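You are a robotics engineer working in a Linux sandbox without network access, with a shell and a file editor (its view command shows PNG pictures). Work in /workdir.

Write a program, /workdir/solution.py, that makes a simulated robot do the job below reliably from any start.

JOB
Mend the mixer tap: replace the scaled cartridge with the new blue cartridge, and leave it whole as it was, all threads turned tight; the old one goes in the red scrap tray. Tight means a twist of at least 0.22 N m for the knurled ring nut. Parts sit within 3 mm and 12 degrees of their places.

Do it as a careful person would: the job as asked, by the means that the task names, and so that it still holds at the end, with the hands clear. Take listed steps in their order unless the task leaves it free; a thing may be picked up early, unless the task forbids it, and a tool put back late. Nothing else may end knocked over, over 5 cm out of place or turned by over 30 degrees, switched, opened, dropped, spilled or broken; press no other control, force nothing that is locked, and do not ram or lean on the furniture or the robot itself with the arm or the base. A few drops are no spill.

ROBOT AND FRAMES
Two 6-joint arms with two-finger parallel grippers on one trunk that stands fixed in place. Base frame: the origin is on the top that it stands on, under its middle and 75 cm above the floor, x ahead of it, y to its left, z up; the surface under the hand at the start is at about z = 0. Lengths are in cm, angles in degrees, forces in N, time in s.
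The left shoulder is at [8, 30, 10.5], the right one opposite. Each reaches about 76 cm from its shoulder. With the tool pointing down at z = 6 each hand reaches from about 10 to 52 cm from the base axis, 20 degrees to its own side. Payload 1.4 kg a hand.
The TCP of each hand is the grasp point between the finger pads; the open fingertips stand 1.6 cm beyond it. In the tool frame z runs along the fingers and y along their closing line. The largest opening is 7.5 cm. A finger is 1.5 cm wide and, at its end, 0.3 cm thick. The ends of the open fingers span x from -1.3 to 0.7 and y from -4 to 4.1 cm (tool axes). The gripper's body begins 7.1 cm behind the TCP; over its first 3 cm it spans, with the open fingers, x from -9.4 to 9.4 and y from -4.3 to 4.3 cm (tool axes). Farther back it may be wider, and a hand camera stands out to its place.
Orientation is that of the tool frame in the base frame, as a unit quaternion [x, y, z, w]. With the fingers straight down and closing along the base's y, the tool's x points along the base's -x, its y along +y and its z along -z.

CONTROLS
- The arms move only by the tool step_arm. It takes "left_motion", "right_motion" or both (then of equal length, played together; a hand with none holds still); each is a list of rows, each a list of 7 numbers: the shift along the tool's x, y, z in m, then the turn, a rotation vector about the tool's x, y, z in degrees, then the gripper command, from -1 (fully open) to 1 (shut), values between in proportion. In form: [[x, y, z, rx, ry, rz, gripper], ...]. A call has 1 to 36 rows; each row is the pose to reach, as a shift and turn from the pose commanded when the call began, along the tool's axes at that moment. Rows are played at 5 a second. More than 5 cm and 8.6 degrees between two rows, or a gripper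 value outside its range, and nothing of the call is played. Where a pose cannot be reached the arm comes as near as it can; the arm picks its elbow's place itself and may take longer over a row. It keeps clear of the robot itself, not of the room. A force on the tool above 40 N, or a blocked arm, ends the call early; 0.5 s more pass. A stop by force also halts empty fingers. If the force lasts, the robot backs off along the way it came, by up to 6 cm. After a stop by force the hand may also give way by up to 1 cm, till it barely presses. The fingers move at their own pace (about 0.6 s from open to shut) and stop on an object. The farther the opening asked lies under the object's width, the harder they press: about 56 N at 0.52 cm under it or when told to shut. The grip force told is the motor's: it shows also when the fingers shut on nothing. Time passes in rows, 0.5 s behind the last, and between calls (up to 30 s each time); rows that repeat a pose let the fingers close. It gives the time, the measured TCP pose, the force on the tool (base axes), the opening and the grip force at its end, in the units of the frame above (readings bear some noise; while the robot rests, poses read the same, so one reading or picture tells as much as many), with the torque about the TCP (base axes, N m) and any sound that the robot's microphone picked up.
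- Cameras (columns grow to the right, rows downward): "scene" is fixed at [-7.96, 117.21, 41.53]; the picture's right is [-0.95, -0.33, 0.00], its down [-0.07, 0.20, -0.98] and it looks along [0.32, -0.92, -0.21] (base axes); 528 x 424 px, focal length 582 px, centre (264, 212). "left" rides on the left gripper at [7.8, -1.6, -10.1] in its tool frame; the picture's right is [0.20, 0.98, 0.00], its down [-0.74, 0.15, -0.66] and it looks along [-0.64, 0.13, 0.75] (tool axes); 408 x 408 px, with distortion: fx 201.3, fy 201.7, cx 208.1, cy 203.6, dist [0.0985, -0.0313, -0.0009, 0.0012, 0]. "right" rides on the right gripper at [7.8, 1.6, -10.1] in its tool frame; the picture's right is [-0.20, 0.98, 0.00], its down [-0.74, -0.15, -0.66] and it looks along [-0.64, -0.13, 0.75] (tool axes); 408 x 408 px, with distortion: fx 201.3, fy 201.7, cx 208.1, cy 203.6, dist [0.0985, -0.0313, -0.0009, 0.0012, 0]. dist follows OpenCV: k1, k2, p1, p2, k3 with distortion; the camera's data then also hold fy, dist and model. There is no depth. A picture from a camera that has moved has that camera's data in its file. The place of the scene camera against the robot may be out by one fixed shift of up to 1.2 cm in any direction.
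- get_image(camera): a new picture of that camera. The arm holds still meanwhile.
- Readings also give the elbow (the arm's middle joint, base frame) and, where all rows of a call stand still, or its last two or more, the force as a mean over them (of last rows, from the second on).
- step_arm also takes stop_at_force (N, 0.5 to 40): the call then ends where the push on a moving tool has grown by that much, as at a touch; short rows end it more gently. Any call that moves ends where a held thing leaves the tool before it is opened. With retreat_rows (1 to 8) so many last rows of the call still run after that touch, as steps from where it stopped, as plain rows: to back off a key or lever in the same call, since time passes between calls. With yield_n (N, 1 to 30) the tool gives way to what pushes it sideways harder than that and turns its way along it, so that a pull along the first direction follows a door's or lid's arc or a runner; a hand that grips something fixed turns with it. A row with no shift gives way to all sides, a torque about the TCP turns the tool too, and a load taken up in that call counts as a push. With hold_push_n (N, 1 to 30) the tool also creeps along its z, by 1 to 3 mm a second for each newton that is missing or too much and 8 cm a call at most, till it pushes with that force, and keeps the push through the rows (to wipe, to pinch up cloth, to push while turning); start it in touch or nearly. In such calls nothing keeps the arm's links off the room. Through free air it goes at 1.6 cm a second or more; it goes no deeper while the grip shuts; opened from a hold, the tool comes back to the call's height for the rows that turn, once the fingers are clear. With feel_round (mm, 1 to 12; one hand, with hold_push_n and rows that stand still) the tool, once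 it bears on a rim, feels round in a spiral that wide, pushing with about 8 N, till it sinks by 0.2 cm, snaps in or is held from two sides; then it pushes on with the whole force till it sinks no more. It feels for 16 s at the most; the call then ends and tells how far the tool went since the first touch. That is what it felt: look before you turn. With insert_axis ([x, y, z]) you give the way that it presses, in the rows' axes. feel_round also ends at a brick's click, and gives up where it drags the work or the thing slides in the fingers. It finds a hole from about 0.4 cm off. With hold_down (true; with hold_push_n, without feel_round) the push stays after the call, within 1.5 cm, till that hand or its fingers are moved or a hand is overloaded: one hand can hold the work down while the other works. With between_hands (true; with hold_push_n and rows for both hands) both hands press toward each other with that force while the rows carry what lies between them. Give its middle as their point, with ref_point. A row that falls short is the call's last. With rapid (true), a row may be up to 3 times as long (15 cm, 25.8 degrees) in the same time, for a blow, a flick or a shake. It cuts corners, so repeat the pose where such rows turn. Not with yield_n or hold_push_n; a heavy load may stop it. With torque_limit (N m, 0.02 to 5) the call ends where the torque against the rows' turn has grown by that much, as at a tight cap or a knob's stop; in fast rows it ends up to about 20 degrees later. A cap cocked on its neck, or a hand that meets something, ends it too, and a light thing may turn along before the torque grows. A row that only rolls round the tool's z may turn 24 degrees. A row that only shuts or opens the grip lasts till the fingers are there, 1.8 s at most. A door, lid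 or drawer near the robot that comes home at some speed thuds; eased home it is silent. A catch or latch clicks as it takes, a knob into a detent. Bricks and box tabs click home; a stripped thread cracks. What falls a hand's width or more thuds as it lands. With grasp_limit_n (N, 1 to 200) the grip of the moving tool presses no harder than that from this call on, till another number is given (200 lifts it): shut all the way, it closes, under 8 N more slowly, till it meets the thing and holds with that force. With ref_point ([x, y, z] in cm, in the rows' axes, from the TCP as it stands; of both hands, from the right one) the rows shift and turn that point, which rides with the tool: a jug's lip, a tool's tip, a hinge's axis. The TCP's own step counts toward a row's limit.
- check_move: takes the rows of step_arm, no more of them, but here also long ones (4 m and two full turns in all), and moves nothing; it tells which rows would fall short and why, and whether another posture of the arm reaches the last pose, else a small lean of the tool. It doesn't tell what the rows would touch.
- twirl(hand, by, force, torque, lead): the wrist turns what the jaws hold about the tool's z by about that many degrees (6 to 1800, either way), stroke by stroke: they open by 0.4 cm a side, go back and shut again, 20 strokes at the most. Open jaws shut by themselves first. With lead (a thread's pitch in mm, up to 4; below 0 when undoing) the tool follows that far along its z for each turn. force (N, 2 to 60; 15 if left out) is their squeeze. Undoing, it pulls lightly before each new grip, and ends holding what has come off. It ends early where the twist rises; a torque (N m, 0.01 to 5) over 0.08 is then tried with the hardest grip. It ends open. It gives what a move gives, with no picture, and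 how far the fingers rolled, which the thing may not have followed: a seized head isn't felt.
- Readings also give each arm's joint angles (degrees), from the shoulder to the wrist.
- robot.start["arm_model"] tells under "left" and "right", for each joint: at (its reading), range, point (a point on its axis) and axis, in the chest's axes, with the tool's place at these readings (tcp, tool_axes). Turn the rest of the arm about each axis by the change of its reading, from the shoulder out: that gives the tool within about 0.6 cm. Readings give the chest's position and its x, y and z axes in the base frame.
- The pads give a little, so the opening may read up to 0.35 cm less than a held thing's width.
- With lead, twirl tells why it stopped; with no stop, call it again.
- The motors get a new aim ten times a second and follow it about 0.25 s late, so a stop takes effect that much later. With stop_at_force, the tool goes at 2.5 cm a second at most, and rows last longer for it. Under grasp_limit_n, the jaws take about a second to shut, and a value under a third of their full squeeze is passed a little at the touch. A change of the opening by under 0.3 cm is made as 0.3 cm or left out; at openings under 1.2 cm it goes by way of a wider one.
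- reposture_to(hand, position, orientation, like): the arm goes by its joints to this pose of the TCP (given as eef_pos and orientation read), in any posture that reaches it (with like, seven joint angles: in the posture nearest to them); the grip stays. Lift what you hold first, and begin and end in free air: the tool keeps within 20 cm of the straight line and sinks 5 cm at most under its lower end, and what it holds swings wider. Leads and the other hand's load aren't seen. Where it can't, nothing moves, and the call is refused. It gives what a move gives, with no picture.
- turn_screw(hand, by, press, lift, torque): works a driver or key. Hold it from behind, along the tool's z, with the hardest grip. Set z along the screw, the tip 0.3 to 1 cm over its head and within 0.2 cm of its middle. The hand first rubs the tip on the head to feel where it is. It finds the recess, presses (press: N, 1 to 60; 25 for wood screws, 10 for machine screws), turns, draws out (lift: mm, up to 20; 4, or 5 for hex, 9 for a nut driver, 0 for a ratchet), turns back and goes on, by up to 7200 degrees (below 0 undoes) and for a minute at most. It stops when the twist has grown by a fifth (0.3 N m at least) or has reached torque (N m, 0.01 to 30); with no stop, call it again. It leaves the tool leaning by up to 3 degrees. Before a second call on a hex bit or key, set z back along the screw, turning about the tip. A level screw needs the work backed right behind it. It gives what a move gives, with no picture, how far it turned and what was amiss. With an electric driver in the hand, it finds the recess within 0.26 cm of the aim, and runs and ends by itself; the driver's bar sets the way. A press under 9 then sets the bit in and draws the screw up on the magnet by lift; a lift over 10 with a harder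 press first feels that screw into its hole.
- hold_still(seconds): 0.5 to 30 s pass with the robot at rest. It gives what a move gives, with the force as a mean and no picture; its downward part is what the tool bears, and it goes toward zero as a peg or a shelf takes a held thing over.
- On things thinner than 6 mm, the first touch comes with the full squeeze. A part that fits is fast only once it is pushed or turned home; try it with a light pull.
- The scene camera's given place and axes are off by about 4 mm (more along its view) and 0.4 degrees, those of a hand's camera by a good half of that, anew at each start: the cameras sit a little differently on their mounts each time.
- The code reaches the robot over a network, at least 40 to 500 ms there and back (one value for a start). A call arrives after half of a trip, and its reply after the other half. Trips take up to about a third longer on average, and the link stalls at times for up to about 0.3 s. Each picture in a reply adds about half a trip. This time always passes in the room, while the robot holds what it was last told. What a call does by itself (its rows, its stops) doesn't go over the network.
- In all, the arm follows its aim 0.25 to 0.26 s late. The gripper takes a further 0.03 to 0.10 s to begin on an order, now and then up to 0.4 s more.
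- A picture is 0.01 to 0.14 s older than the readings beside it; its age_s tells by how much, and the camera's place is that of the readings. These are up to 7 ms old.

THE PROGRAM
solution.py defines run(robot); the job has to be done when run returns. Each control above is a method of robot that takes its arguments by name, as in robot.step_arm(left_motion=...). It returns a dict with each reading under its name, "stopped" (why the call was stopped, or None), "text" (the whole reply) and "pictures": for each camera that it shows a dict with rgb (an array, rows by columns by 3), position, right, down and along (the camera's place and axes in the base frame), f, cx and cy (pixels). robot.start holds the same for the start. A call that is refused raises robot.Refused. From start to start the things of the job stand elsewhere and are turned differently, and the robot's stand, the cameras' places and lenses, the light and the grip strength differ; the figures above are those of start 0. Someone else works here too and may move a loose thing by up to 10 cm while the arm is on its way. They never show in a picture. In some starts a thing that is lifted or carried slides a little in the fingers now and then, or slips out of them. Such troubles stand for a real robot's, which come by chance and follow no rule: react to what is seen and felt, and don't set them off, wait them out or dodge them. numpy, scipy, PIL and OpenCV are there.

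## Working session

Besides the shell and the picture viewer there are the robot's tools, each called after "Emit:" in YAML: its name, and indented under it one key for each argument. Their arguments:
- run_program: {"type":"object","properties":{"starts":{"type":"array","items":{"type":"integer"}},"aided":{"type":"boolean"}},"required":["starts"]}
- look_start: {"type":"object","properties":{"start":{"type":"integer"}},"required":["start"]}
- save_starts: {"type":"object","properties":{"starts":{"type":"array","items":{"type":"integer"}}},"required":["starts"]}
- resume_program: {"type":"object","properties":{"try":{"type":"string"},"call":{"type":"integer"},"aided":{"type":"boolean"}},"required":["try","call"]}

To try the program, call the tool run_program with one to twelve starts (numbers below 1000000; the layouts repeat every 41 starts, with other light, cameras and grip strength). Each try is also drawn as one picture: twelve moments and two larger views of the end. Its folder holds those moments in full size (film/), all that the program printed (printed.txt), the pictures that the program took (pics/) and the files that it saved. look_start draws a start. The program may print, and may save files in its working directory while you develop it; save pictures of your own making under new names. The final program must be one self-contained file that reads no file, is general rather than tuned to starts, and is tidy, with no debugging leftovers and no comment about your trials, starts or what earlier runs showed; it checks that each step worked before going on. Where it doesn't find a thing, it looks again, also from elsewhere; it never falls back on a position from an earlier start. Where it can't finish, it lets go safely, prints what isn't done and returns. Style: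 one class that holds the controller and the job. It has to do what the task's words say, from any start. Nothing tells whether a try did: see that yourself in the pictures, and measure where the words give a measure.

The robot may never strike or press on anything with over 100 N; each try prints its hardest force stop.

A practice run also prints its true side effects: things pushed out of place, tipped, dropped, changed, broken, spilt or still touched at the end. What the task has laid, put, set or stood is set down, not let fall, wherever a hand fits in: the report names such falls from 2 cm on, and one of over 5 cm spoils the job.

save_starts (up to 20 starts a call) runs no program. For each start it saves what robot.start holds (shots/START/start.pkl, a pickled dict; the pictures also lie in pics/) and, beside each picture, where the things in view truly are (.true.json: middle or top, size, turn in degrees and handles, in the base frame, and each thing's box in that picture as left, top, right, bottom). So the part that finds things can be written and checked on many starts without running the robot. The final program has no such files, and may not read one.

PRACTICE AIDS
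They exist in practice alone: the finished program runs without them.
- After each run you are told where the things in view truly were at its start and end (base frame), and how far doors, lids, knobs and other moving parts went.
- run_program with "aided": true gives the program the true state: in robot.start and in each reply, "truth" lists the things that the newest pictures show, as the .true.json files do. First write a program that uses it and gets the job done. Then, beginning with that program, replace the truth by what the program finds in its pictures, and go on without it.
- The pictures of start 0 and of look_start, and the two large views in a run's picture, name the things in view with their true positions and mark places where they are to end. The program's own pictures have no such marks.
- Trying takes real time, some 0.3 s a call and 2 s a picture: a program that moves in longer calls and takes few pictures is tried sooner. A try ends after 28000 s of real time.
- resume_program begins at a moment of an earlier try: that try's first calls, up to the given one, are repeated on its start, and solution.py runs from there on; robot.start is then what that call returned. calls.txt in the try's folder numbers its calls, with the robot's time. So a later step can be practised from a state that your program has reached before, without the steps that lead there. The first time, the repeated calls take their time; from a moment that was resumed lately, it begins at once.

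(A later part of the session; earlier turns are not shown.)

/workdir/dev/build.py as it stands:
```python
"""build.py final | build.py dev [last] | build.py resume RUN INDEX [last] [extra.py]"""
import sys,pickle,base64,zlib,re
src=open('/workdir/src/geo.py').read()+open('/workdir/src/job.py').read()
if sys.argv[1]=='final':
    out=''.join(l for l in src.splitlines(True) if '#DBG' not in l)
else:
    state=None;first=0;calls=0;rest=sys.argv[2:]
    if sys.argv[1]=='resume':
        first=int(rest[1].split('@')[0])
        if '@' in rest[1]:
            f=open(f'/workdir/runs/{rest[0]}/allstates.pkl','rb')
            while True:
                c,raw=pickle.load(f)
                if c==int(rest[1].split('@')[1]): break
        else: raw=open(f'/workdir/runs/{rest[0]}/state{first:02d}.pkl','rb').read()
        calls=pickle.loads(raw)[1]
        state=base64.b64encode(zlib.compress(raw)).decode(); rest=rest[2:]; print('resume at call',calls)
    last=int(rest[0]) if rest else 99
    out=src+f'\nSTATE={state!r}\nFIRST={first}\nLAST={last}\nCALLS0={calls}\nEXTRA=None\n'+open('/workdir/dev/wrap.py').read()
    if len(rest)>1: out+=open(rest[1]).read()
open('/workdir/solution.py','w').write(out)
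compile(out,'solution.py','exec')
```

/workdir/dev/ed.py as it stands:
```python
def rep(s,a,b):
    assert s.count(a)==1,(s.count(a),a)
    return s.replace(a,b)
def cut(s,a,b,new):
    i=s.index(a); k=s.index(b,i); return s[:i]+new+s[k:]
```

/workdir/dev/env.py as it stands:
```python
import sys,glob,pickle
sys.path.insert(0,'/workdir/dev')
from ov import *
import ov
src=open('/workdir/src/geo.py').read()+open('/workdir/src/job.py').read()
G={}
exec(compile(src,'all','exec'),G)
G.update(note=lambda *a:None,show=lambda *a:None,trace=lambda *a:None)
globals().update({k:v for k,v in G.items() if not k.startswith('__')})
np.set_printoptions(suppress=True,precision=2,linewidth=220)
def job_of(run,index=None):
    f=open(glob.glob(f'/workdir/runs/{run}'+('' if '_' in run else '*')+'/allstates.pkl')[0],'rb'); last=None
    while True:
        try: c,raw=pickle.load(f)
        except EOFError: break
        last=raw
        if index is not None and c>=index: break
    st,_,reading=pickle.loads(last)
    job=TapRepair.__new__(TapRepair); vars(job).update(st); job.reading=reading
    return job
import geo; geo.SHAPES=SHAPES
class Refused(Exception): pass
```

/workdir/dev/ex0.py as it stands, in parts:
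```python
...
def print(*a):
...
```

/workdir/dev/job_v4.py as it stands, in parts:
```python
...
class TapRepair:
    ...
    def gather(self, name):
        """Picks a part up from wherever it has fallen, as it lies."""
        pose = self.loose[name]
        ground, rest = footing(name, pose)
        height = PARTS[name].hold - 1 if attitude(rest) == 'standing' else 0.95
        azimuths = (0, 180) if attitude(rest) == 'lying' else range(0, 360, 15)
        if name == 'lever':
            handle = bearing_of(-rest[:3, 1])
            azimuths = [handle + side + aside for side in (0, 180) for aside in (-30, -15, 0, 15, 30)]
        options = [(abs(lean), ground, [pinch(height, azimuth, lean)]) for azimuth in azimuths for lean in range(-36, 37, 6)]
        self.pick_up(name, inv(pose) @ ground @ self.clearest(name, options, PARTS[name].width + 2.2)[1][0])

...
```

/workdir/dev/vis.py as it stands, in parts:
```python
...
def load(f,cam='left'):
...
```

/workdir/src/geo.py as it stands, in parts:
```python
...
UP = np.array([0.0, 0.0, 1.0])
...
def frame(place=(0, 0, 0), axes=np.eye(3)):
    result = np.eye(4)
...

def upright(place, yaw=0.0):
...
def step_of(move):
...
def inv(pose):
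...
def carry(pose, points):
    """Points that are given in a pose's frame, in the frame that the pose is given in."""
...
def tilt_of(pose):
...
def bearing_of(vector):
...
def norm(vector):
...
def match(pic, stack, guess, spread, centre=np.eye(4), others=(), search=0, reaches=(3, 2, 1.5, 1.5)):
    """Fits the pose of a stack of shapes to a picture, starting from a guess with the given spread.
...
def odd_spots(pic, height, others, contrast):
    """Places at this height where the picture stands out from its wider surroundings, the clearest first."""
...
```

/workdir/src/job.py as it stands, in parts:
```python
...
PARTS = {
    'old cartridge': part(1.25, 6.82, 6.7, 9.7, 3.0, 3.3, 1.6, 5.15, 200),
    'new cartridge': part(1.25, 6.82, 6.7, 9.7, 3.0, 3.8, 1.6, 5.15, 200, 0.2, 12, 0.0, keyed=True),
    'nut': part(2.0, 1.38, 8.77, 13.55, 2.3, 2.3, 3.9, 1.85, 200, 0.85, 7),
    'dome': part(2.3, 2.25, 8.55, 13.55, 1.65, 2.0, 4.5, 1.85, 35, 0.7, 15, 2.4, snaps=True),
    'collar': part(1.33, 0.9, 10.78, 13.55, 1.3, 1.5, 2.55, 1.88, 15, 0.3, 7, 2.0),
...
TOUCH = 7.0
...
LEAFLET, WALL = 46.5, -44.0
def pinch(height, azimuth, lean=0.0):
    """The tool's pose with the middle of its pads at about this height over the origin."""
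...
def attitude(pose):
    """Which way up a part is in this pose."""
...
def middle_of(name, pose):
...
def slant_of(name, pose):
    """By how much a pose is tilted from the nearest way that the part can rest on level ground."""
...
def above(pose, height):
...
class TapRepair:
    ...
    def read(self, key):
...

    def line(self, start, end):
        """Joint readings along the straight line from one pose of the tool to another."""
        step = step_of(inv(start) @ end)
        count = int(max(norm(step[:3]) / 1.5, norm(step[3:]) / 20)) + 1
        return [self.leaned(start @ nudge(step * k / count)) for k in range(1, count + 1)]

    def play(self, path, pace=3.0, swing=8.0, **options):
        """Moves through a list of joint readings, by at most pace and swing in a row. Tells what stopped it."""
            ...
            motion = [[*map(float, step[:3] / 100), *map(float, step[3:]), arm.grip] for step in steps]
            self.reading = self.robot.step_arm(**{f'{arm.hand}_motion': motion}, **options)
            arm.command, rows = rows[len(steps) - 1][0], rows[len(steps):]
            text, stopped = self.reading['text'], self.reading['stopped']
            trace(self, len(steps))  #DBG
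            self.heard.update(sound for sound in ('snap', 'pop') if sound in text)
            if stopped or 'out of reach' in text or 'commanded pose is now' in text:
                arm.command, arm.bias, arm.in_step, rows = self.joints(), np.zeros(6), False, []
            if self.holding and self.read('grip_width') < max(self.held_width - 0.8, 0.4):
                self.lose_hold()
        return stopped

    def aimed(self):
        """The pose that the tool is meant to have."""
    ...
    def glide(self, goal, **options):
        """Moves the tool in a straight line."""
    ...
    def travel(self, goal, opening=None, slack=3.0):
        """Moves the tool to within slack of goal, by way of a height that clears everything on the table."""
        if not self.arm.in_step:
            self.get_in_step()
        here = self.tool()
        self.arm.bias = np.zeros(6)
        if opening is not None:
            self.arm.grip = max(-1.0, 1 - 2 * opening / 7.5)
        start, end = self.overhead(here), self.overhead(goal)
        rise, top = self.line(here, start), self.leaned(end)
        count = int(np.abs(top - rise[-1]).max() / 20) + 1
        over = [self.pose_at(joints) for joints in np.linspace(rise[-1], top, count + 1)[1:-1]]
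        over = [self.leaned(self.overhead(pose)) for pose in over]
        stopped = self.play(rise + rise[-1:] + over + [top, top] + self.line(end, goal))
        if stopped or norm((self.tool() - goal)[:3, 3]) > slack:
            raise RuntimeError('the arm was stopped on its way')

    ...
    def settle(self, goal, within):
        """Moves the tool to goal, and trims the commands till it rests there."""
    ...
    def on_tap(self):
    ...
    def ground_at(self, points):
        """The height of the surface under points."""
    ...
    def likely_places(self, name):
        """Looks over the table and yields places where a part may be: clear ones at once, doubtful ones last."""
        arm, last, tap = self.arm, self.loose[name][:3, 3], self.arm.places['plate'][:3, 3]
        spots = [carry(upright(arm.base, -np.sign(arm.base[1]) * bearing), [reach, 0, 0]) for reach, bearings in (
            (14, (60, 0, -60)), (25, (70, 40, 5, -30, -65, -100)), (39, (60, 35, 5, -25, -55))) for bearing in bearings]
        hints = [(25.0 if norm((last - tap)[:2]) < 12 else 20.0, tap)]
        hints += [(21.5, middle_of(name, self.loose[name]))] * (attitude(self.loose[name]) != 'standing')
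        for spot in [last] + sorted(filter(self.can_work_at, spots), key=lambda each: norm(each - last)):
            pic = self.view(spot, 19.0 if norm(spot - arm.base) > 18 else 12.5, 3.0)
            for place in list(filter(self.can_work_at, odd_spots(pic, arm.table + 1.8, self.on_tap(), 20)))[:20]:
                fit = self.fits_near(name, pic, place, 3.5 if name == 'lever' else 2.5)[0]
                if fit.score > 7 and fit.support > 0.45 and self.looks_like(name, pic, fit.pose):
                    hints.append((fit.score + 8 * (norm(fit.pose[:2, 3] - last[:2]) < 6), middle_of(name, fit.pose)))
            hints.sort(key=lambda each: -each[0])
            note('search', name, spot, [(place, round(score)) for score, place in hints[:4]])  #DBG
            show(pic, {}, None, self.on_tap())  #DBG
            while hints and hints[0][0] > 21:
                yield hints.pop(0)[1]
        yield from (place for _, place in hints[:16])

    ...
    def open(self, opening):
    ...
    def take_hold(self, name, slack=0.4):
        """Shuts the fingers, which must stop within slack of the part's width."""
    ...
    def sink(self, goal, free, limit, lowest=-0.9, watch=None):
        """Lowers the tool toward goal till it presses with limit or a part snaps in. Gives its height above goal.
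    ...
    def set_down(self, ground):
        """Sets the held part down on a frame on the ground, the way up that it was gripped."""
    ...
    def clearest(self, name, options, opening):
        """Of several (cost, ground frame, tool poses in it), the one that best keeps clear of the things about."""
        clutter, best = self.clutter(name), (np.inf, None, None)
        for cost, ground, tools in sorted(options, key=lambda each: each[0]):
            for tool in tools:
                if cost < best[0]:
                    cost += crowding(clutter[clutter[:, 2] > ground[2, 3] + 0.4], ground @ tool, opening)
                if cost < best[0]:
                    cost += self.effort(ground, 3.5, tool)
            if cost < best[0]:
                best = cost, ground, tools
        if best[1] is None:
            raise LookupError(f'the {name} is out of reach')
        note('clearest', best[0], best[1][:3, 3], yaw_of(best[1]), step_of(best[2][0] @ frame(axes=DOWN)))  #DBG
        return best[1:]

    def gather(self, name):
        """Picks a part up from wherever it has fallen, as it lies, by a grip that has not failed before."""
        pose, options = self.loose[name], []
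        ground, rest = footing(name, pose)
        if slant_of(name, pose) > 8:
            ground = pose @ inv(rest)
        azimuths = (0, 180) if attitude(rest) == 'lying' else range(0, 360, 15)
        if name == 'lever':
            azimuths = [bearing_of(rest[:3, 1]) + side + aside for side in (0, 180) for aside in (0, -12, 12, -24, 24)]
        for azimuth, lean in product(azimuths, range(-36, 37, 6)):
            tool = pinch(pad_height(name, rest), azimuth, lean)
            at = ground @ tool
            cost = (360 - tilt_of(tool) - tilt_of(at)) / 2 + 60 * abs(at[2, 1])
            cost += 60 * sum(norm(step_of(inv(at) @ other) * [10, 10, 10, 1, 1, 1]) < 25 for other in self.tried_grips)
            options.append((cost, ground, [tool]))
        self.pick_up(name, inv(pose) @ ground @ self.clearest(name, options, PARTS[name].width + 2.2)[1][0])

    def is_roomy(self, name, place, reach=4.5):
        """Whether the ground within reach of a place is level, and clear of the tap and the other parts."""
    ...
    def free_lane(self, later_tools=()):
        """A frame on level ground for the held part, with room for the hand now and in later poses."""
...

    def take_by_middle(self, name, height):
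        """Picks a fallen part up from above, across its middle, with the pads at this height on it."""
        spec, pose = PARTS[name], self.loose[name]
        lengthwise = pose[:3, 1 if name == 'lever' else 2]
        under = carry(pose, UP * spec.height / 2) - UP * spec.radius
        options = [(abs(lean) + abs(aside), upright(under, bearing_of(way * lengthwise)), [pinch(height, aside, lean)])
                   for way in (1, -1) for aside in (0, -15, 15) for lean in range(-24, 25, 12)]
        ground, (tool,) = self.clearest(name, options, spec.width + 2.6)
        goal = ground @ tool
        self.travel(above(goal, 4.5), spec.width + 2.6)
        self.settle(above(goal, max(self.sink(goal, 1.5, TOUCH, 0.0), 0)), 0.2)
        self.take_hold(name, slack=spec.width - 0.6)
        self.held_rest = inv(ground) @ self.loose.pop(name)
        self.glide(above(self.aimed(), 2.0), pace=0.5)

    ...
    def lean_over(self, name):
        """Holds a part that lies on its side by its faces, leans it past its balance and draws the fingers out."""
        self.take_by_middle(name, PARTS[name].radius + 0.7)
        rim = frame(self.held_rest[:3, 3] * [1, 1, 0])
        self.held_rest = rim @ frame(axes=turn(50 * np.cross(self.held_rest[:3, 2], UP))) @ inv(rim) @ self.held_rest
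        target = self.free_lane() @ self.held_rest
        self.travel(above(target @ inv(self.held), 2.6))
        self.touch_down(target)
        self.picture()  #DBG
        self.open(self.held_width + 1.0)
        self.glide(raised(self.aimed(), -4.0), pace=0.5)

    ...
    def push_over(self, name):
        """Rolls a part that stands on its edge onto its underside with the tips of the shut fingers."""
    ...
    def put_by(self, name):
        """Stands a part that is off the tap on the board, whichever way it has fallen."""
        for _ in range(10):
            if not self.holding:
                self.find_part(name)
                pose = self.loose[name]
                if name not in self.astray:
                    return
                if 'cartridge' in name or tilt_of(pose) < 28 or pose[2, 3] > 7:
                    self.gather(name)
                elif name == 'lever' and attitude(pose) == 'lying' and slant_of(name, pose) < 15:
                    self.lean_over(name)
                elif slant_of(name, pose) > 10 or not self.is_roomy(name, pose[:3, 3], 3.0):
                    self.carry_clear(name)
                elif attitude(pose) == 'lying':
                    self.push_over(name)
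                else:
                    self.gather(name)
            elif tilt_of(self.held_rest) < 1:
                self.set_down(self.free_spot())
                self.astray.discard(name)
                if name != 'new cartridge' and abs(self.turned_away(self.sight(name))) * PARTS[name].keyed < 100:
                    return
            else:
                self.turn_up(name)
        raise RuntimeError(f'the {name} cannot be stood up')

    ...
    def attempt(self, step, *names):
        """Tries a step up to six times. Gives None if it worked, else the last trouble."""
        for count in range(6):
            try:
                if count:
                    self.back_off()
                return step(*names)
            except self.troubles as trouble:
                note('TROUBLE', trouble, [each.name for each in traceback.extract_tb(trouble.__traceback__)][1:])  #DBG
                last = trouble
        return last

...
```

View /tmp/a.png

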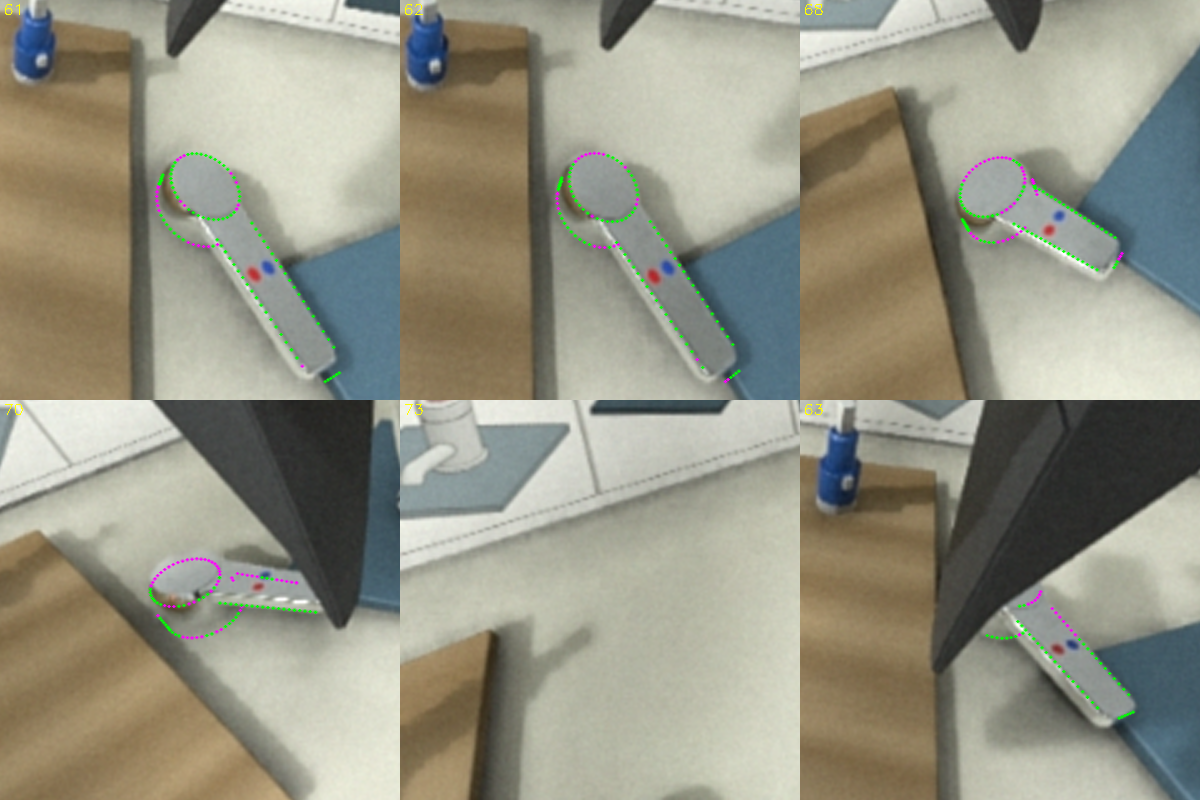

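```bash
cd /workdir && grep -nE "hypothesis \[(2[789])\.[0-9 ]+ +(1[89]|20)\." runs/039_start263/log.txt | cut -c1-200 | head -20; grep -n "^search" runs/039_start263/log.txt | cut -c1-200 | tail -32 | head -8; grep -h "^examined" runs/03[4-9]*/log.txt | awk '{n=$2; if ($2=="new"||$2=="old") n=n" "$3; print n, $NF}' | sort | awk '{k=$1; v=$NF; c[k]++; if (v<48) lo[k]++; if (v<60) mid[k]++} END{for (k in c) print k, c[k], lo[k]+0, mid[k]+0}'
```

```text
2196:search lever [25.5  -3.78  0.  ] [(array([26.14,  7.04,  0.13]), 20), (array([56.05, 17.96,  1.39]), 20), (array([58.35, 40.33,  1.49]), 20), (array([52.69,  7.43,  1.65]), 19)]
2199:search lever [ 1.66 54.61  0.  ] [(array([26.14,  7.04,  0.13]), 20), (array([56.05, 17.96,  1.39]), 20), (array([58.35, 40.33,  1.49]), 20), (array([52.69,  7.43,  1.65]), 19)]
2572:search lever [28.85 29.5   0.13] [(array([26.14,  7.04,  0.13]), 20), (array([49.05,  8.35,  1.68]), 17), (array([56.5 , 24.86,  1.58]), 17), (array([28.89, 22.58,  1.67]), 11)]
2588:search lever [30.9  27.81  0.  ] [(array([54.65, 38.9 ,  1.28]), 22), (array([58.43, 40.42,  1.52]), 21), (array([26.14,  7.04,  0.13]), 20), (array([49.05,  8.35,  1.68]), 17)]
2628:search lever [20.   29.99  0.  ] [(array([26.14,  7.04,  0.13]), 20), (array([49.05,  8.35,  1.68]), 17), (array([56.5 , 24.86,  1.58]), 17), (array([50.89, 18.68,  1.57]), 15)]
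2636:search lever [27.65 42.49  0.  ] [(array([57.81, 38.59,  1.52]), 23), (array([26.14,  7.04,  0.13]), 20), (array([49.05,  8.35,  1.68]), 17), (array([56.5 , 24.86,  1.58]), 17)]
2680:search lever [25.15 13.92  0.  ] [(array([26.14,  7.04,  0.13]), 20), (array([52.62,  7.49,  1.68]), 20), (array([50.91, 10.04,  1.7 ]), 17), (array([50.94, 10.02,  1.68]), 17)]
2689:search lever [44.85 26.59  0.  ] [(array([26.14,  7.04,  0.13]), 20), (array([52.62,  7.49,  1.68]), 20), (array([50.91, 10.04,  1.7 ]), 17), (array([50.94, 10.02,  1.68]), 17)]
new 63 0 0
lever 181 6 24
collar 2 0 0
```

```bash
cd /workdir && sed -n 278,284p runs/039_start264/log.txt | cut -c1-400; grep -n "force" runs/039_start264/log.txt | cut -c1-330 | head; ls runs/039_start264/film | head -20; python3 dev/ov.py 039_start264 2 1.5 0 $(sed -n 279p runs/039_start264/log.txt | tr -dc 0-9)
```

```text
examined lever [32.79 11.32  2.48] tilt 90.77 yaw -134.83 score 71.98
      [fit023]
clearest 346.92 [34.52  9.14  0.92] -51.75 [-0.1  -0.03  3.6   0.    0.   15.  ]
    #61 t176.3 n22 l [34.43  9.2   9.02] err [-0.28  0.34  3.33] [-1.4 -0.9 -0.5] F [-2.8, 3.2, 3.8] T [-0.28, 0.09, 0.05] w 6.26 0.20 stopped in row 22 (left hand): the force on the tool passed its limit at 54 N (the readings are from after the stop); the commanded pose is now the measured one ['stops so far: 1, the hardest at 54 N', 'stopped in row 22 (left hand): the force on the tool passed it
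TROUBLE the arm was stopped on its way ['remove', 'put_by', 'lean_over', 'take_by_middle', 'travel']
    #62 t179.5 n13 l [34.16  9.54 18.  ] err [-0.04  0.1  -0.19] [0.5 0.8 0.1] F [1.3, -1.9, -1.3] T [-0.03, -0.03, -0.01] w 6.29 0.00  ['stops so far: 1, the hardest at 54 N']
    #63 t180.5 n2 l [34.12  9.63 18.  ] err [-0.03 -0.   -0.12] [0.5 0.7 0. ] F [3.3, -3.2, 1.7] T [-0.04, -0.02, 0.04] w 6.29 0.10  ['stops so far: 1, the hardest at 54 N']
281:    #61 t176.3 n22 l [34.43  9.2   9.02] err [-0.28  0.34  3.33] [-1.4 -0.9 -0.5] F [-2.8, 3.2, 3.8] T [-0.28, 0.09, 0.05] w 6.26 0.20 stopped in row 22 (left hand): the force on the tool passed its limit at 54 N (the readings are from after the stop); the commanded pose is now the measured one ['stops so far: 1, the hardest
396:    #73 t235.2 n23 l [34.46  9.22  8.96] err [-0.3   0.32  3.39] [-1.  -0.7 -0.6] F [-1.9, 3.6, 4.2] T [-0.26, 0.12, 0.06] w 6.26 0.10 stopped in row 23 (left hand): the force on the tool passed its limit at 55 N (the readings are from after the stop); the commanded pose is now the measured one ['stops so far: 2, the hardest
508:    #85 t293.8 n22 l [34.58  9.19  9.01] err [-0.3   0.23  3.29] [-1.8 -1.   0. ] F [-1.8, 3.9, 5.5] T [-0.32, 0.1, 0.07] w 6.26 0.00 stopped in row 22 (left hand): the force on the tool passed its limit at 56 N (the readings are from after the stop); the commanded pose is now the measured one ['stops so far: 3, the hardest 
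622:    #97 t352.5 n22 l [34.44  9.24  9.11] err [-0.28  0.28  3.18] [-1.5 -0.6 -0.3] F [-1.2, 3.4, 7.5] T [-0.31, 0.09, 0.08] w 6.26 0.00 stopped in row 22 (left hand): the force on the tool passed its limit at 48 N (the readings are from after the stop); the commanded pose is now the measured one ['stops so far: 4, the hardest
736:    #109 t411.3 n23 l [34.54  9.15  8.9 ] err [-0.38  0.26  3.35] [-1.1 -0.6 -0.2] F [-2.6, 2.7, -1.0] T [-0.17, -0.04, -0.01] w 6.26 0.00 stopped in row 22 (left hand): the force on the tool passed its limit at 80 N (the readings are from after the stop); the commanded pose is now the measured one ['stops so far: 5, the har
00_0s.png
01_14s.png
02_36s.png
03_54s.png
04_78s.png
05_101s.png
06_120s.png
07_151s.png
08_235s.png
09_294s.png
10_376s.png
11_421s.png
```

View /tmp/a.png

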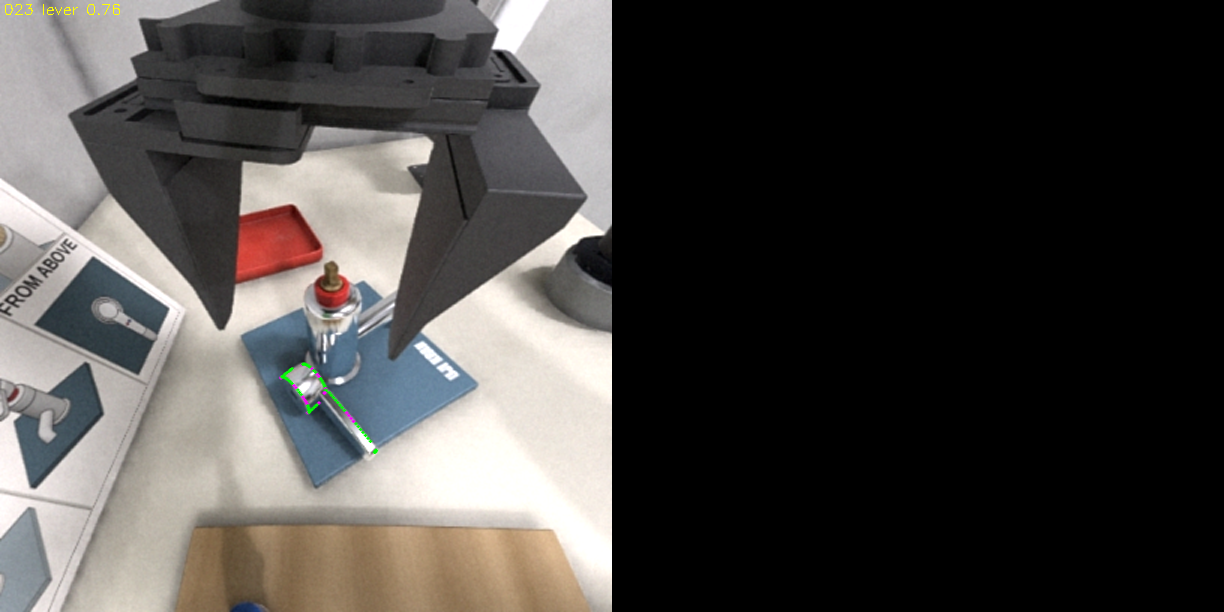

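```bash
cd /workdir && grep -rn "check_move" dev/*.py | head -5; sed -n 1262,1302p runs/039_start291/log.txt | cut -c1-330 | grep -v sink | head -20; sed -n 1636,1642p runs/039_start291/log.txt | cut -c1-330; sed -n 1770,1783p runs/039_start291/log.txt | cut -c1-250
```

```text
  tint lever [0.08 0.02]
  hypothesis [13.85 26.94  1.63] tilt 179.34 yaw 135.31 ['s0.38 e-9', 's0.53 e2', 's0.38 e-2'] -9.75 1
  hypothesis [13.72 29.41  2.21] tilt 90.29 yaw -147.07 ['s0.30 e-14', 's0.24 e-24', 's0.43 e-4'] -26.96 0
examined lever [14.17 27.41  1.66] tilt 0.39 yaw -163.90 score 63.08
      [fit091]
clearest 14.57 [14.95 24.72  0.46] -163.90 [ 0.04  0.1   1.91 -6.91 10.64 65.75]
GRASP lever [ 0.04  0.1   1.91 -6.89 10.23 65.74]
    #414 t1087.7 n20 l [14.93 24.61  5.87] err [-0.01 -0.15  1.08] [-1.1  1.  -0.4] F [2.0, -1.1, 0.7] T [-0.01, 0.07, 0.01] w 5.88 0.00  ["left hand out of reach, approached as far as the arm can: row 19 (row 19: the arm would meet the robot's body; short by 1.1 cm and 1.0 degrees)"]
spot lever [14.98 24.44  0.38] -162.61 tilt 0.16 moved [ 0.03 -0.27 -0.08] support 0.84
      [fit092]
  tint lever [-0.01 -0.05]
    #416 t1089.7 n3 l [14.96 24.34  5.09] err [ 0.1   0.05 -0.01] [ 0.2 -0.1  0.2] F [1.2, -0.3, 2.7] T [0.01, 0.09, -0.03] w 5.88 0.20  
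    #417 t1090.9 n2 l [14.96 24.34  4.79] err [ 0.12 -0.06 -0.02] [-0.  -0.2  0.2] F [0.6, 0.6, 1.3] T [-0.03, 0.08, -0.07] w 5.88 0.10  
    #418 t1092.2 n2 l [14.96 24.34  4.49] err [0.05 0.03 0.01] [ 0.2 -0.1  0.2] F [1.3, -0.1, 2.1] T [-0.01, 0.08, -0.06] w 5.88 0.10  
    #419 t1093.4 n2 l [14.96 24.34  4.19] err [ 0.05  0.01 -0.01] [-0.  -0.3  0. ] F [1.6, -0.7, 1.7] T [0.0, 0.06, 0.0] w 5.88 0.00  
    #420 t1094.6 n2 l [14.96 24.34  3.89] err [ 0.05 -0.06  0.09] [-0.1 -0.2  0. ] F [2.1, 0.5, 1.6] T [0.02, 0.05, -0.03] w 5.88 0.00  
    #421 t1095.6 n2 l [14.96 24.34  3.59] err [ 0.05 -0.07  0.38] [-0.1 -0.2  0. ] F [0.0, 1.3, 1.5] T [0.0, 0.06, -0.02] w 5.88 0.00  ["left hand out of reach, approached as far as the arm can: row 1 (row 1: the arm would meet the robot's body; short by 0.4 cm and 0.0 degrees)"]
    #422 t1096.6 n2 l [14.96 24.34  3.29] err [ 0.05 -0.07  0.68] [-0.1 -0.2  0. ] F [1.4, 1.4, 1.8] T [-0.01, 0.05, -0.03] w 5.88 0.10  ["left hand out of reach, approached as far as the arm can: row 1 (row 1: the arm would meet the robot's body; short by 1.0 cm and 0.0 degrees)"]
    #423 t1097.6 n2 l [14.96 24.34  2.99] err [ 0.05 -0.07  0.98] [-0.1 -0.2  0. ] F [1.5, 0.3, 1.8] T [-0.01, 0.09, -0.05] w 5.88 0.00  ["left hand out of reach, approached as far as the arm can: row 1 (row 1: the arm would meet the robot's body; short by 0.9 cm and 0.0 degrees)"]
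    #424 t1098.6 n2 l [14.96 24.34  2.69] err [ 0.05 -0.07  1.28] [-0.1 -0.2  0. ] F [0.3, 0.1, 2.3] T [-0.04, 0.06, -0.03] w 5.88 0.00  ["left hand out of reach, approached as far as the arm can: row 1 (row 1: the arm would meet the robot's body; short by 1.2 cm and 0.0 degrees)"]
GRASP lever [ -0.1    0.39   1.92 -26.33  20.03  99.33]
    #498 t1359.0 n22 l [15.15 24.4   5.93] err [ 0.72 -0.77  0.08] [-3.3 -2.3  0.2] F [1.9, 10.4, 21.8] T [-0.17, -0.11, -0.04] w 5.88 0.00  ['the left forearm leant on something, up to 34 N', 'hardest press of base, trunk or arm so far: 34 N']
spot lever [14.59 24.8   0.39] -163.32 tilt 0.16 moved [-0.35  0.04 -0.12] support 0.76
      [fit112]
  tint lever [ 0.05 -0.  ]
    #500 t1361.0 n2 l [14.8  24.46  5.11] err [ 1.7  -1.43  0.38] [-4.4 -5.2  0.9] F [0.9, 4.8, 7.3] T [-0.08, -0.07, 0.0] w 5.88 0.10 stopped in row 2 (left hand): the arm was blocked (forearm on something outside); the commanded pose is now the measured one ['the left forearm leant on something, up to 43 N', 'hardest press of 
TROUBLE the hand met something on its way ['remove', 'put_by', 'gather', 'pick_up', 'grasp', 'come_to', 'settle']
    #533 t1460.2 n5 l [14.88 24.41  2.9 ] err [ 0.98 -0.63  0.05] [-1.5 -1.7  0.5] F [5.6, 5.1, 24.4] T [-0.22, -0.5, -0.12] w 5.88 0.10  ["left hand out of reach, approached as far as the arm can: row 1 (row 1: the arm would meet the robot's body; s
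    #534 t1462.6 n7 l [15.86 23.78  2.95] err [-0.    0.   -0.01] [-0.  -0.1  0.1] F [8.3, 2.4, 23.2] T [-0.22, -0.33, -0.03] w 3.54 51.60  ['the left forearm leant on something, up to 34 N', 'hardest press of base, trunk or arm so far: 43 N', 'stops
    #535 t1464.4 n5 l [15.86 23.78  4.95] err [ 0.1  -0.08 -1.11] [ 0.2  0.2 -0.1] F [9.3, 5.3, -1.2] T [-0.39, -0.38, 0.05] w 3.54 52.00  ['the left forearm leant on something, up to 30 N', 'hardest press of base, trunk or arm so far: 43 N', 'stops 
      truth mixer.tap [23.8, 8.8, 4.9] y-73 t0; mixer.leve [14.9, 27.3, 1.9] y-160 t2
held lever [-0.06  0.03  0.05 -0.18  0.19  1.84] support 0.67
      [fit121]
    #537 t1467.7 n10 l [17.83 22.51 18.  ] err [-0.47  0.21 -2.33] [ 8.5  8.5 -0.2] F [-1.3, -0.8, -2.9] T [0.02, -0.1, 0.08] w 3.54 52.60  ['left hand out of reach, approached as far as the arm can: row 8 (row 8: joint 4 at its end (1 is at the shou
    #539 t1472.6 n15 l [25.83 35.13 20.  ] err [-0.11  0.09 -0.15] [ 0.4  0.  -0.4] F [-2.7, -0.5, -4.2] T [0.06, -0.01, -0.01] w 3.54 51.90  ['hardest press of base, trunk or arm so far: 43 N', 'stops so far: 1']
      truth mixer.leve [23.9, 35.1, 15.9] y-95 t31
track board [-0.07  0.01 -0.05  0.01  0.1   0.05] support 0.90
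      [fit122]
clearest -6.93 [21.75 44.87  1.64] -69.40 [ -0.62   1.47   2.43 -27.05  18.13 110.24]
    #541 t1477.4 n17 l [22.91 45.97  6.67] err [-0.25  0.03  0.66] [ 0.1  0.3 -0.2] F [-0.2, -0.2, 1.7] T [0.01, 0.08, -0.02] w 0.00 37.30 stopped in row 16 (left hand): the held thing left the tool; the commanded pose is now the measured one ['harde
TROUBLE the lever slipped out of the fingers ['remove', 'put_by', 'set_down', 'travel', 'play', 'lose_hold']
```

```bash
cd /workdir && cp src/job.py dev/job_v13.py && cat > /tmp/e.py <<'EOF'
import sys; sys.path.insert(0,'/workdir/dev')
from ed import *
s=open('/workdir/src/job.py').read()
# gentle descents
s=rep(s,'''    def line(self, start, end):
        """Joint readings along the straight line from one pose of the tool to another."""
        step = step_of(inv(start) @ end)
        count = int(max(norm(step[:3]) / 1.5,''','''    def line(self, start, end, spacing=1.5):
        """Joint readings along the straight line from one pose of the tool to another."""
        step = step_of(inv(start) @ end)
        count = int(max(norm(step[:3]) / spacing,''')
s=rep(s,'''        stopped = self.play(rise + rise[-1:] + over + [top, top] + self.line(end, goal))
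''','''        descent = self.line(end, goal, 0.4 if self.astray and not self.holding else 1.5)
        stopped = self.play(rise + rise[-1:] + over + [top, top] + descent)
''')
s=rep(s,"max(self.held_width - 0.8, 0.4)","max(self.held_width - 0.8, 0.15)")
# hints
s=rep(s,'''            for place in list(filter(self.can_work_at, odd_spots(pic, arm.table + 1.8, self.on_tap(), 20)))[:20]:
''','''            earlier = [place for _, place in hints]
            for place in list(filter(self.can_work_at, odd_spots(pic, arm.table + 1.8, self.on_tap(), 20)))[:28]:
''')
s=rep(s,'''                    hints.append((fit.score + 8 * (norm(fit.pose[:2, 3] - last[:2]) < 6), middle_of(name, fit.pose)))
''','''                    middle, near = middle_of(name, fit.pose), norm(fit.pose[:2, 3] - last[:2]) < 6
                    again = any(norm((middle - other)[:2]) < 1 for other in earlier)
                    hints.append((fit.score + 8 * near + 5 * again - 14 * (middle[0] > LEAFLET + 2), middle))
''')
s=rep(s,"hints[:16]","hints[:30]")
# tried grips
s=rep(s,'''the one that best keeps clear of the things about."""
        clutter, best = self.clutter(name), (np.inf, None, None)
        for cost, ground, tools in sorted(options, key=lambda each: each[0]):
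''','''the one that best keeps clear of the things about.

        A grip that has failed before is avoided.
        """
        clutter, best = self.clutter(name), (np.inf, None, None)
        for cost, ground, tools in sorted(options, key=lambda each: each[0]):
            cost += 100 * sum(norm(step_of(inv(ground @ tools[0]) @ tried) * [10, 10, 10, 1, 1, 1]) < 25
                              for tried in self.tried_grips)
''')
s=rep(s,'''as it lies, by a grip that has not failed before."""''','''as it lies."""''')
s=rep(s,'''            cost = (360 - tilt_of(tool) - tilt_of(at)) / 2 + 60 * abs(at[2, 1])
            cost += 60 * sum(norm(step_of(inv(at) @ other) * [10, 10, 10, 1, 1, 1]) < 25 for other in self.tried_grips)
            options.append((cost, ground, [tool]))
''','''            options.append(((360 - tilt_of(tool) - tilt_of(at)) / 2 + 60 * abs(at[2, 1]), ground, [tool]))
''')
s=cut(s,"    def take_by_middle","        rim = frame(self.held_rest",'''    def take_across(self, name, *points):
        """Picks a fallen part up from above, with the pads at the first of these points that leaves the hand room."""
        spec, pose, options = PARTS[name], self.loose[name], []
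        lengthwise, under = pose[:3, 1 if name == 'lever' else 2], carry(pose, UP * spec.height / 2) - UP * spec.radius
        for (rank, point), way, aside, lean in product(enumerate(points), (1, -1), (0, -15, 15), range(-36, 37, 12)):
            ground = upright(under, bearing_of(way * lengthwise))
            tool = frame(carry(inv(ground), point)) @ pinch(0, aside, lean)
            options.append((50 * rank + abs(lean) + abs(aside), ground, [tool]))
        ground, (tool,) = self.clearest(name, options, spec.width + 2.6)
        goal = ground @ tool
        self.tried_grips.append(goal)
        self.travel(above(goal, 4.5), spec.width + 2.6)
        self.settle(above(goal, max(self.sink(goal, 1.5, TOUCH, 0.0), 0)), 0.2)
        self.take_hold(name, slack=spec.width - 0.2)
        self.held_rest = inv(ground) @ self.loose.pop(name)
        self.glide(above(self.aimed(), 2.0), pace=0.5)
        self.tried_grips.clear()

    def carry_clear(self, name):
        """Takes a part that leans or has no room by its middle or its handle, and leaves it on level ground."""
        points = [carry(self.loose[name], UP * PARTS[name].height / 2)]
        if name == 'lever':
            handle = carry(self.loose[name], [0, -5, 1.9])
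            points.append(np.r_[handle[:2], max(handle[2], self.ground_at(handle) + 0.8)])
        self.take_across(name, *points)
        self.set_down(self.free_lane())

    def lean_over(self, name):
        """Holds a part that lies on its side by its faces, leans it past its balance and draws the fingers out."""
        self.take_across(name, carry(self.loose[name], UP * PARTS[name].height / 2) + UP * 0.7)
''')
s=cut(s,"                if 'cartridge' in name or tilt_of(pose) < 28","            elif tilt_of(self.held_rest) < 1:",'''                cramped = name == 'lever' and norm((pose - self.arm.places['plate'])[:2, 3]) < 6.5
                if 'cartridge' in name or pose[2, 3] > 7 or tilt_of(pose) < 28 and not cramped:
                    self.gather(name)
                elif slant_of(name, pose) > 10 or not self.is_roomy(name, pose[:3, 3], 3.0):
                    self.carry_clear(name)
                elif attitude(pose) == 'inverted':
                    self.gather(name)
                elif name == 'lever':
                    self.lean_over(name)
                else:
                    self.push_over(name)
''')
s=rep(s,"Tries a step up to six times","Tries a step up to nine times")
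s=rep(s,"        for count in range(6):\n            try:","        for count in range(9):\n            try:")
open('/workdir/src/job.py','w').write(s)
EOF
python3 /tmp/e.py; awk 'length>120 && !/#DBG/' src/*.py
cat > /tmp/t.py <<'EOF'
import sys,re; sys.path.insert(0,'/workdir/dev')
from env import *
# slant of lying levers in the logs
import glob
sl=[]
for r in sorted(glob.glob('/workdir/runs/03[89]_*')):
    L=open(r+'/log.txt').read().split('\n')
    for k,l in enumerate(L):
        m=re.match(r'examined lever .* tilt (\S+)',l)
        if m and 60<float(m.group(1))<120:
            d=pickle.load(open(glob.glob(r+'/fit%s_*'%re.findall(r'\d+',L[k+1])[0])[0],'rb'))
            sl.append(round(slant_of('lever',d['fit']['pose'])))
print(sorted(sl))
G['note']=lambda *a:print(*a)
job=job_of('039_start264',60)
class Stop(Exception): pass
def tr(*a,**k): raise Stop
job.travel=tr
try: job.carry_clear('lever')
except Stop: pass
EOF
OMP_NUM_THREADS=1 python3 /tmp/t.py
```

```text
[0, 0, 0, 1, 1, 1, 1, 1, 1, 1, 1, 1, 1, 1, 1, 2, 2, 2, 2, 2, 2, 2, 2, 2, 2, 2, 2, 2, 2, 2, 2, 2, 3, 3, 3, 3, 3, 3, 3, 4, 4, 5, 5, 25]
clearest 87.44332207338081 [34.52  9.14  0.92] -51.750406745980385 [ -5.63  -0.71   2.23   0.   -36.     0.  ]
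```

```bash
cd /workdir && sed -n 171,177p runs/039_start264/log.txt | cut -c1-100; python3 dev/build.py resume 039_start264 1@51 1
```

```text
DROP lever [31.56, 18.75, 19.29]
    #49 t118.6 n15 l [28.31 29.97 20.  ] err [  4.57 -12.28  -0.41] [-0.9  0.7 -1.7] F [0.9, -0.9, -
TROUBLE the lever slipped out of the fingers ['remove', 'put_by', 'free_spot', 'view', 'travel', 'pl
    #50 t119.6 n2 l [32.88 17.69 19.59] err [ 0. -0.  0.] [-0.  0. -0.] F [0.8, -0.1, -0.9] T [0.02,
    #51 t120.6 n2 l [32.88 17.69 19.59] err [ 0. -0.  0.] [-0.  0. -0.] F [1.0, -0.4, -1.6] T [-0.01
    #53 t124.2 n9 l [30.15 18.94 19.  ] err [ 0.19  0.04 -0.06] [ 0.4 -0.5  0.7] F [3.4, -0.8, 2.7] 
      truth mixer.leve [31.0, 12.0, 2.7] y-54 t90
resume at call 51
```

Emit:
resume_program:
  try: "039_start264"
  call: 51
  aided: true

```text
start 264: the program ran to its end; ended at 366 s after 105 calls; force stops 0; side effects: none; picture: runs/040_start264/film.png
truly, at the start (base frame, cm): mixer tap middle [28.2, 5.5, 4.9], turned -65.0 degrees; blue cartridge middle [36.3, 23.9, 4.5], turned -93.0 degrees; dome cover middle [29.7, 6.3, 9.6], turned -65.0 degrees; mixer lever middle [27.2, 5.1, 13.2], turned -65.0 degrees; red scrap tray top [37.8, -16.8, 0.4], turned -75.0 degrees; spare parts board middle [29.8, 30.3, 0.6], turned -93.0 degrees; red scrap tray middle [37.8, -16.8, 1.1], turned -75.0 degrees; mixer tap leaflet middle [58.3, 16.3, 13.3], turned -94.0 degrees
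truly, at the end (base frame, cm): mixer tap middle [28.2, 5.5, 4.9], turned -65.0 degrees; blue cartridge middle [36.3, 23.9, 4.5], turned -93.0 degrees; red collar ring middle [29.7, 6.3, 11.2], turned -65.0 degrees; dome cover middle [29.7, 6.3, 9.6], turned -65.0 degrees; mixer lever middle [27.1, 32.6, 2.3], turned -60.0 degrees; scaled cartridge middle [29.6, 6.2, 10.1], turned -65.0 degrees; red scrap tray top [37.8, -16.8, 0.4], turned -75.0 degrees; spare parts board middle [29.8, 30.3, 0.6], turned -93.0 degrees; mixer tap leaflet middle [58.3, 16.3, 13.3], turned -94.0 degrees
The tap is mended, and the old cartridge is in the tray.
```

```bash
cd /workdir && grep -nE '^(TROUBLE|DROP|examined|clearest|=====|GRASP|held)|truth| w [01]\.' runs/040_start264/log.txt | cut -c1-190 | head -30; python3 dev/build.py resume 039_start263 1@265 1
```

```text
1:===== 1 remove ['lever'] call 51 cpu 0.40
2:    #52 t121.6 n2 l [32.88 17.69 19.59] err [-0.   -0.01  0.  ] [-0.1  0.  -0.1] F [0.2, 0.3, -1.5] T [0.03, -0.04, 0.06] w 0.00 36.50  
4:      truth mixer.tap [28.2, 5.5, 4.9] y-65 t0; blue.cart [36.3, 23.9, 4.5] y-93 t0; colla.ring [29.7, 6.3, 11.2] y-65 t0; dome.cove [29.7, 6.3, 9.6] y-65 t0; mixer.leve [31.0, 12.0, 2.7] 
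112:examined lever [32.73 11.34  2.57] tilt 90.04 yaw -135.71 score 76.50
114:clearest 87.50 [34.43  9.13  1.  ] -52.47 [ -5.63  -0.71   2.24   0.   -36.     0.  ]
153:    #84 t203.2 n7 l [30.43 13.17  3.24] err [-0.08  0.07 -0.02] [ 0.2 -0.1 -0.3] F [1.2, -0.5, 0.9] T [-0.1, 0.0, -0.02] w 0.84 53.10  
154:    #85 t204.9 n5 l [30.43 13.17  5.24] err [-0.23  0.2  -0.33] [ 0.7  0.3 -0.2] F [0.5, 0.5, -4.7] T [-0.08, 0.02, 0.05] w 0.84 53.20  
155:clearest 4.05 [32.85 32.83  1.12] 51.00 [ -5.73   0.17   2.22   0.14 -35.9   -0.34]
156:    #86 t213.1 n36 l [29.12 28.48  5.95] err [-0.27 -0.19 -0.06] [-0.5  0.9 -0.3] F [-0.2, -2.0, 1.1] T [-0.07, 0.11, -0.05] w 0.84 53.10  
157:      truth mixer.leve [28.5, 31.2, 5.2] y51 t90
158:held lever [ 0.07 -0.01  1.21 -0.05 14.38  0.76] support 0.24
160:    #88 t214.8 n3 l [29.12 28.48  4.85] err [-0.28 -0.21 -0.08] [-0.5  0.9 -0.5] F [-0.2, 0.2, 1.7] T [-0.06, 0.14, -0.01] w 0.84 53.10  
161:    #89 t215.8 n2 l [29.12 28.48  4.85] err [-0.1  -0.09 -0.05] [-0.3  0.3 -0.3] F [0.7, -0.2, 1.6] T [-0.06, 0.12, 0.0] w 0.84 53.10  
162:    #90 t216.8 n2 l [29.12 28.48  4.55] err [-0.03 -0.11 -0.04] [-0.3  0.3 -0.2] F [-0.3, -0.2, 1.5] T [-0.08, 0.13, -0.03] w 0.84 52.80  
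164:    #91 t217.8 n2 l [29.12 28.48  4.25] err [ 0.06 -0.05 -0.02] [-0.2  0.1 -0.2] F [0.0, 0.1, 1.6] T [-0.08, 0.11, -0.02] w 0.84 52.90  
166:    #92 t218.8 n2 l [29.12 28.48  3.95] err [-0.1   0.04  0.06] [ 0.1  0.1 -0.1] F [1.6, -0.4, 1.4] T [-0.06, 0.15, -0.07] w 0.84 52.90  
168:    #93 t219.8 n2 l [29.12 28.48  3.89] err [-0.    0.03  0.02] [ 0.2 -0.  -0.1] F [-0.7, 1.1, 1.1] T [-0.07, 0.13, -0.05] w 0.84 53.20  
170:    #94 t220.8 n2 l [29.12 28.48  3.59] err [0.01 0.11 0.01] [ 0.1 -0.2  0.1] F [0.3, 1.0, 2.0] T [-0.02, 0.15, -0.05] w 0.84 52.90  
172:    #95 t221.8 n2 l [29.12 28.48  3.29] err [0.07 0.07 0.08] [ 0.1 -0.2  0.1] F [1.0, 0.0, 1.9] T [-0.02, 0.11, -0.06] w 0.84 53.10  
174:    #96 t222.8 n2 l [29.12 28.48  2.99] err [0.09 0.24 0.13] [ 0.4 -0.4  0.5] F [-2.3, -0.7, 6.7] T [-0.12, 0.15, -0.01] w 0.84 53.10  
176:    #97 t223.8 n2 l [29.12 28.48  2.69] err [0.05 0.27 0.39] [ 0.8 -0.6  0.3] F [-1.9, -2.2, 17.1] T [-0.3, 0.09, 0.03] w 0.84 52.90  
178:    #98 t225.0 n3 l [29.12 28.48  3.13] err [ 0.12  0.27 -0.01] [ 0.8 -0.6  0.3] F [-4.2, 0.5, 3.2] T [-0.1, -0.08, 0.0] w 0.84 53.20  
182:      truth mixer.leve [28.8, 31.7, 2.6] y51 t90
242:examined lever [30.39 31.39  2.76] tilt 91.35 yaw -35.36 score 98.14
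244:clearest 2.26 [32.13 33.57  1.02] 51.40 [-0.1  0.   3.6  0.   0.   0. ]
280:clearest 0.53 [32.85 32.83  1.12] 51.00 [ -0.11   3.2    3.06 -49.9   -0.15  -0.09]
307:      truth mixer.leve [28.5, 31.6, 3.0] y-28 t37
311:      truth mixer.leve [27.1, 32.6, 2.3] y-60 t0
372:examined lever [28.74 32.3   2.49] tilt 3.29 yaw -59.31 score 73.45
374:===== 2 remove ['collar'] call 156 cpu 72.13
resume at call 265
```

Emit:
resume_program:
  try: "039_start263"
  call: 265
  aided: true

```text
start 263: the program ran to its end; ended at 992 s after 95 calls; force stops 0; side effects: none; picture: runs/041_start263/film.png
truly, at the start (base frame, cm): mixer tap middle [23.8, 5.8, 4.9], turned -61.0 degrees; blue cartridge middle [35.8, 28.7, 4.5], turned -90.0 degrees; dome cover middle [25.3, 6.7, 9.6], turned -61.0 degrees; mixer lever middle [22.8, 5.3, 13.2], turned -61.0 degrees; red scrap tray top [27.8, -21.7, 0.4], turned -80.0 degrees; spare parts board middle [28.9, 34.6, 0.6], turned -90.0 degrees; mixer tap leaflet middle [54.9, 19.5, 13.3], turned -93.0 degrees; red scrap tray middle [27.8, -21.7, 1.1], turned -80.0 degrees
truly, at the end (base frame, cm): mixer tap middle [23.8, 5.8, 4.9], turned -61.0 degrees; blue cartridge middle [36.0, 29.8, 4.5], turned -64.0 degrees; red collar ring middle [25.3, 6.6, 11.2], turned -61.0 degrees; dome cover middle [25.3, 6.7, 9.6], turned -61.0 degrees; mixer lever middle [29.4, 39.7, 2.3], turned 10.0 degrees; scaled cartridge middle [25.1, 6.6, 10.1], turned -61.0 degrees; red scrap tray top [27.8, -21.7, 0.4], turned -80.0 degrees; spare parts board middle [28.9, 34.6, 0.6], turned -90.0 degrees; mixer tap leaflet middle [54.9, 19.5, 13.3], turned -93.0 degrees
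The tap is mended, and the old cartridge is in the tray.
```

```bash
cd /workdir && cat dev/x4.py; cp src/job.py dev/job_v14.py; python3 dev/build.py dev 99 dev/x4.py
```

```text
DROPS = {'off': ('lever', 'collar', 'dome', 'nut', 'old cartridge'), 'on': ('new cartridge', 'nut', 'dome', 'collar', 'lever')}
UPTO = 12
def EXTRA(job):
    rng = np.random.default_rng(int(abs(job.reading['left_eef_pos'][2]) * 1000 + abs(job.reading['right_eef_pos'][0]) * 77700) + 1)
    done = getattr(job, 'done', set()); job.done = done
    T = TapRepair
    draw_off, put_on = T.draw_off, T.put_on
    def d(self, name):
        draw_off(self, name)
        if name in DROPS['off'] and ('off', name) not in done:
            done.add(('off', name)); _S.drop = int(rng.integers(0, 24))
    def p(self, name):
        if name in DROPS['on'] and ('on', name) not in done:
            done.add(('on', name)); _S.drop = int(rng.integers(0, 16))
        return put_on(self, name)
    T.draw_off, T.put_on = d, p
    out = []
    for index, (_, step, *names) in enumerate(job.steps()):
        if index > UPTO: break
        if checkpoint(job, index, step, names): continue
        for attempt in range(6):
            try:
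                if attempt: job.back_off()
                step(*names); out.append(f'{index}:{attempt}'); break
            except (RuntimeError, LookupError, job.robot.Refused) as trouble:
                note('TROUBLE', trouble, [f.name for f in traceback.extract_tb(trouble.__traceback__)][1:])
                if 'was not found' in str(trouble) and attempt > 1: out.append(f'{index}:NOTFOUND'); break
        else: out.append(f'{index}:FAIL')
        if out[-1][-1] not in '0123456':
            job.give_up(); break
    print(out)
```

```bash
cd /workdir && sed -i "s/for attempt in range(6)/for attempt in range(9)/; s/'0123456'/'0123456789'/" dev/x4.py && python3 dev/build.py dev 99 dev/x4.py; df -h /workdir | tail -1; du -sh runs
```

```text
/dev/vda        252G   16G   66G  19% /
14G	runs
```

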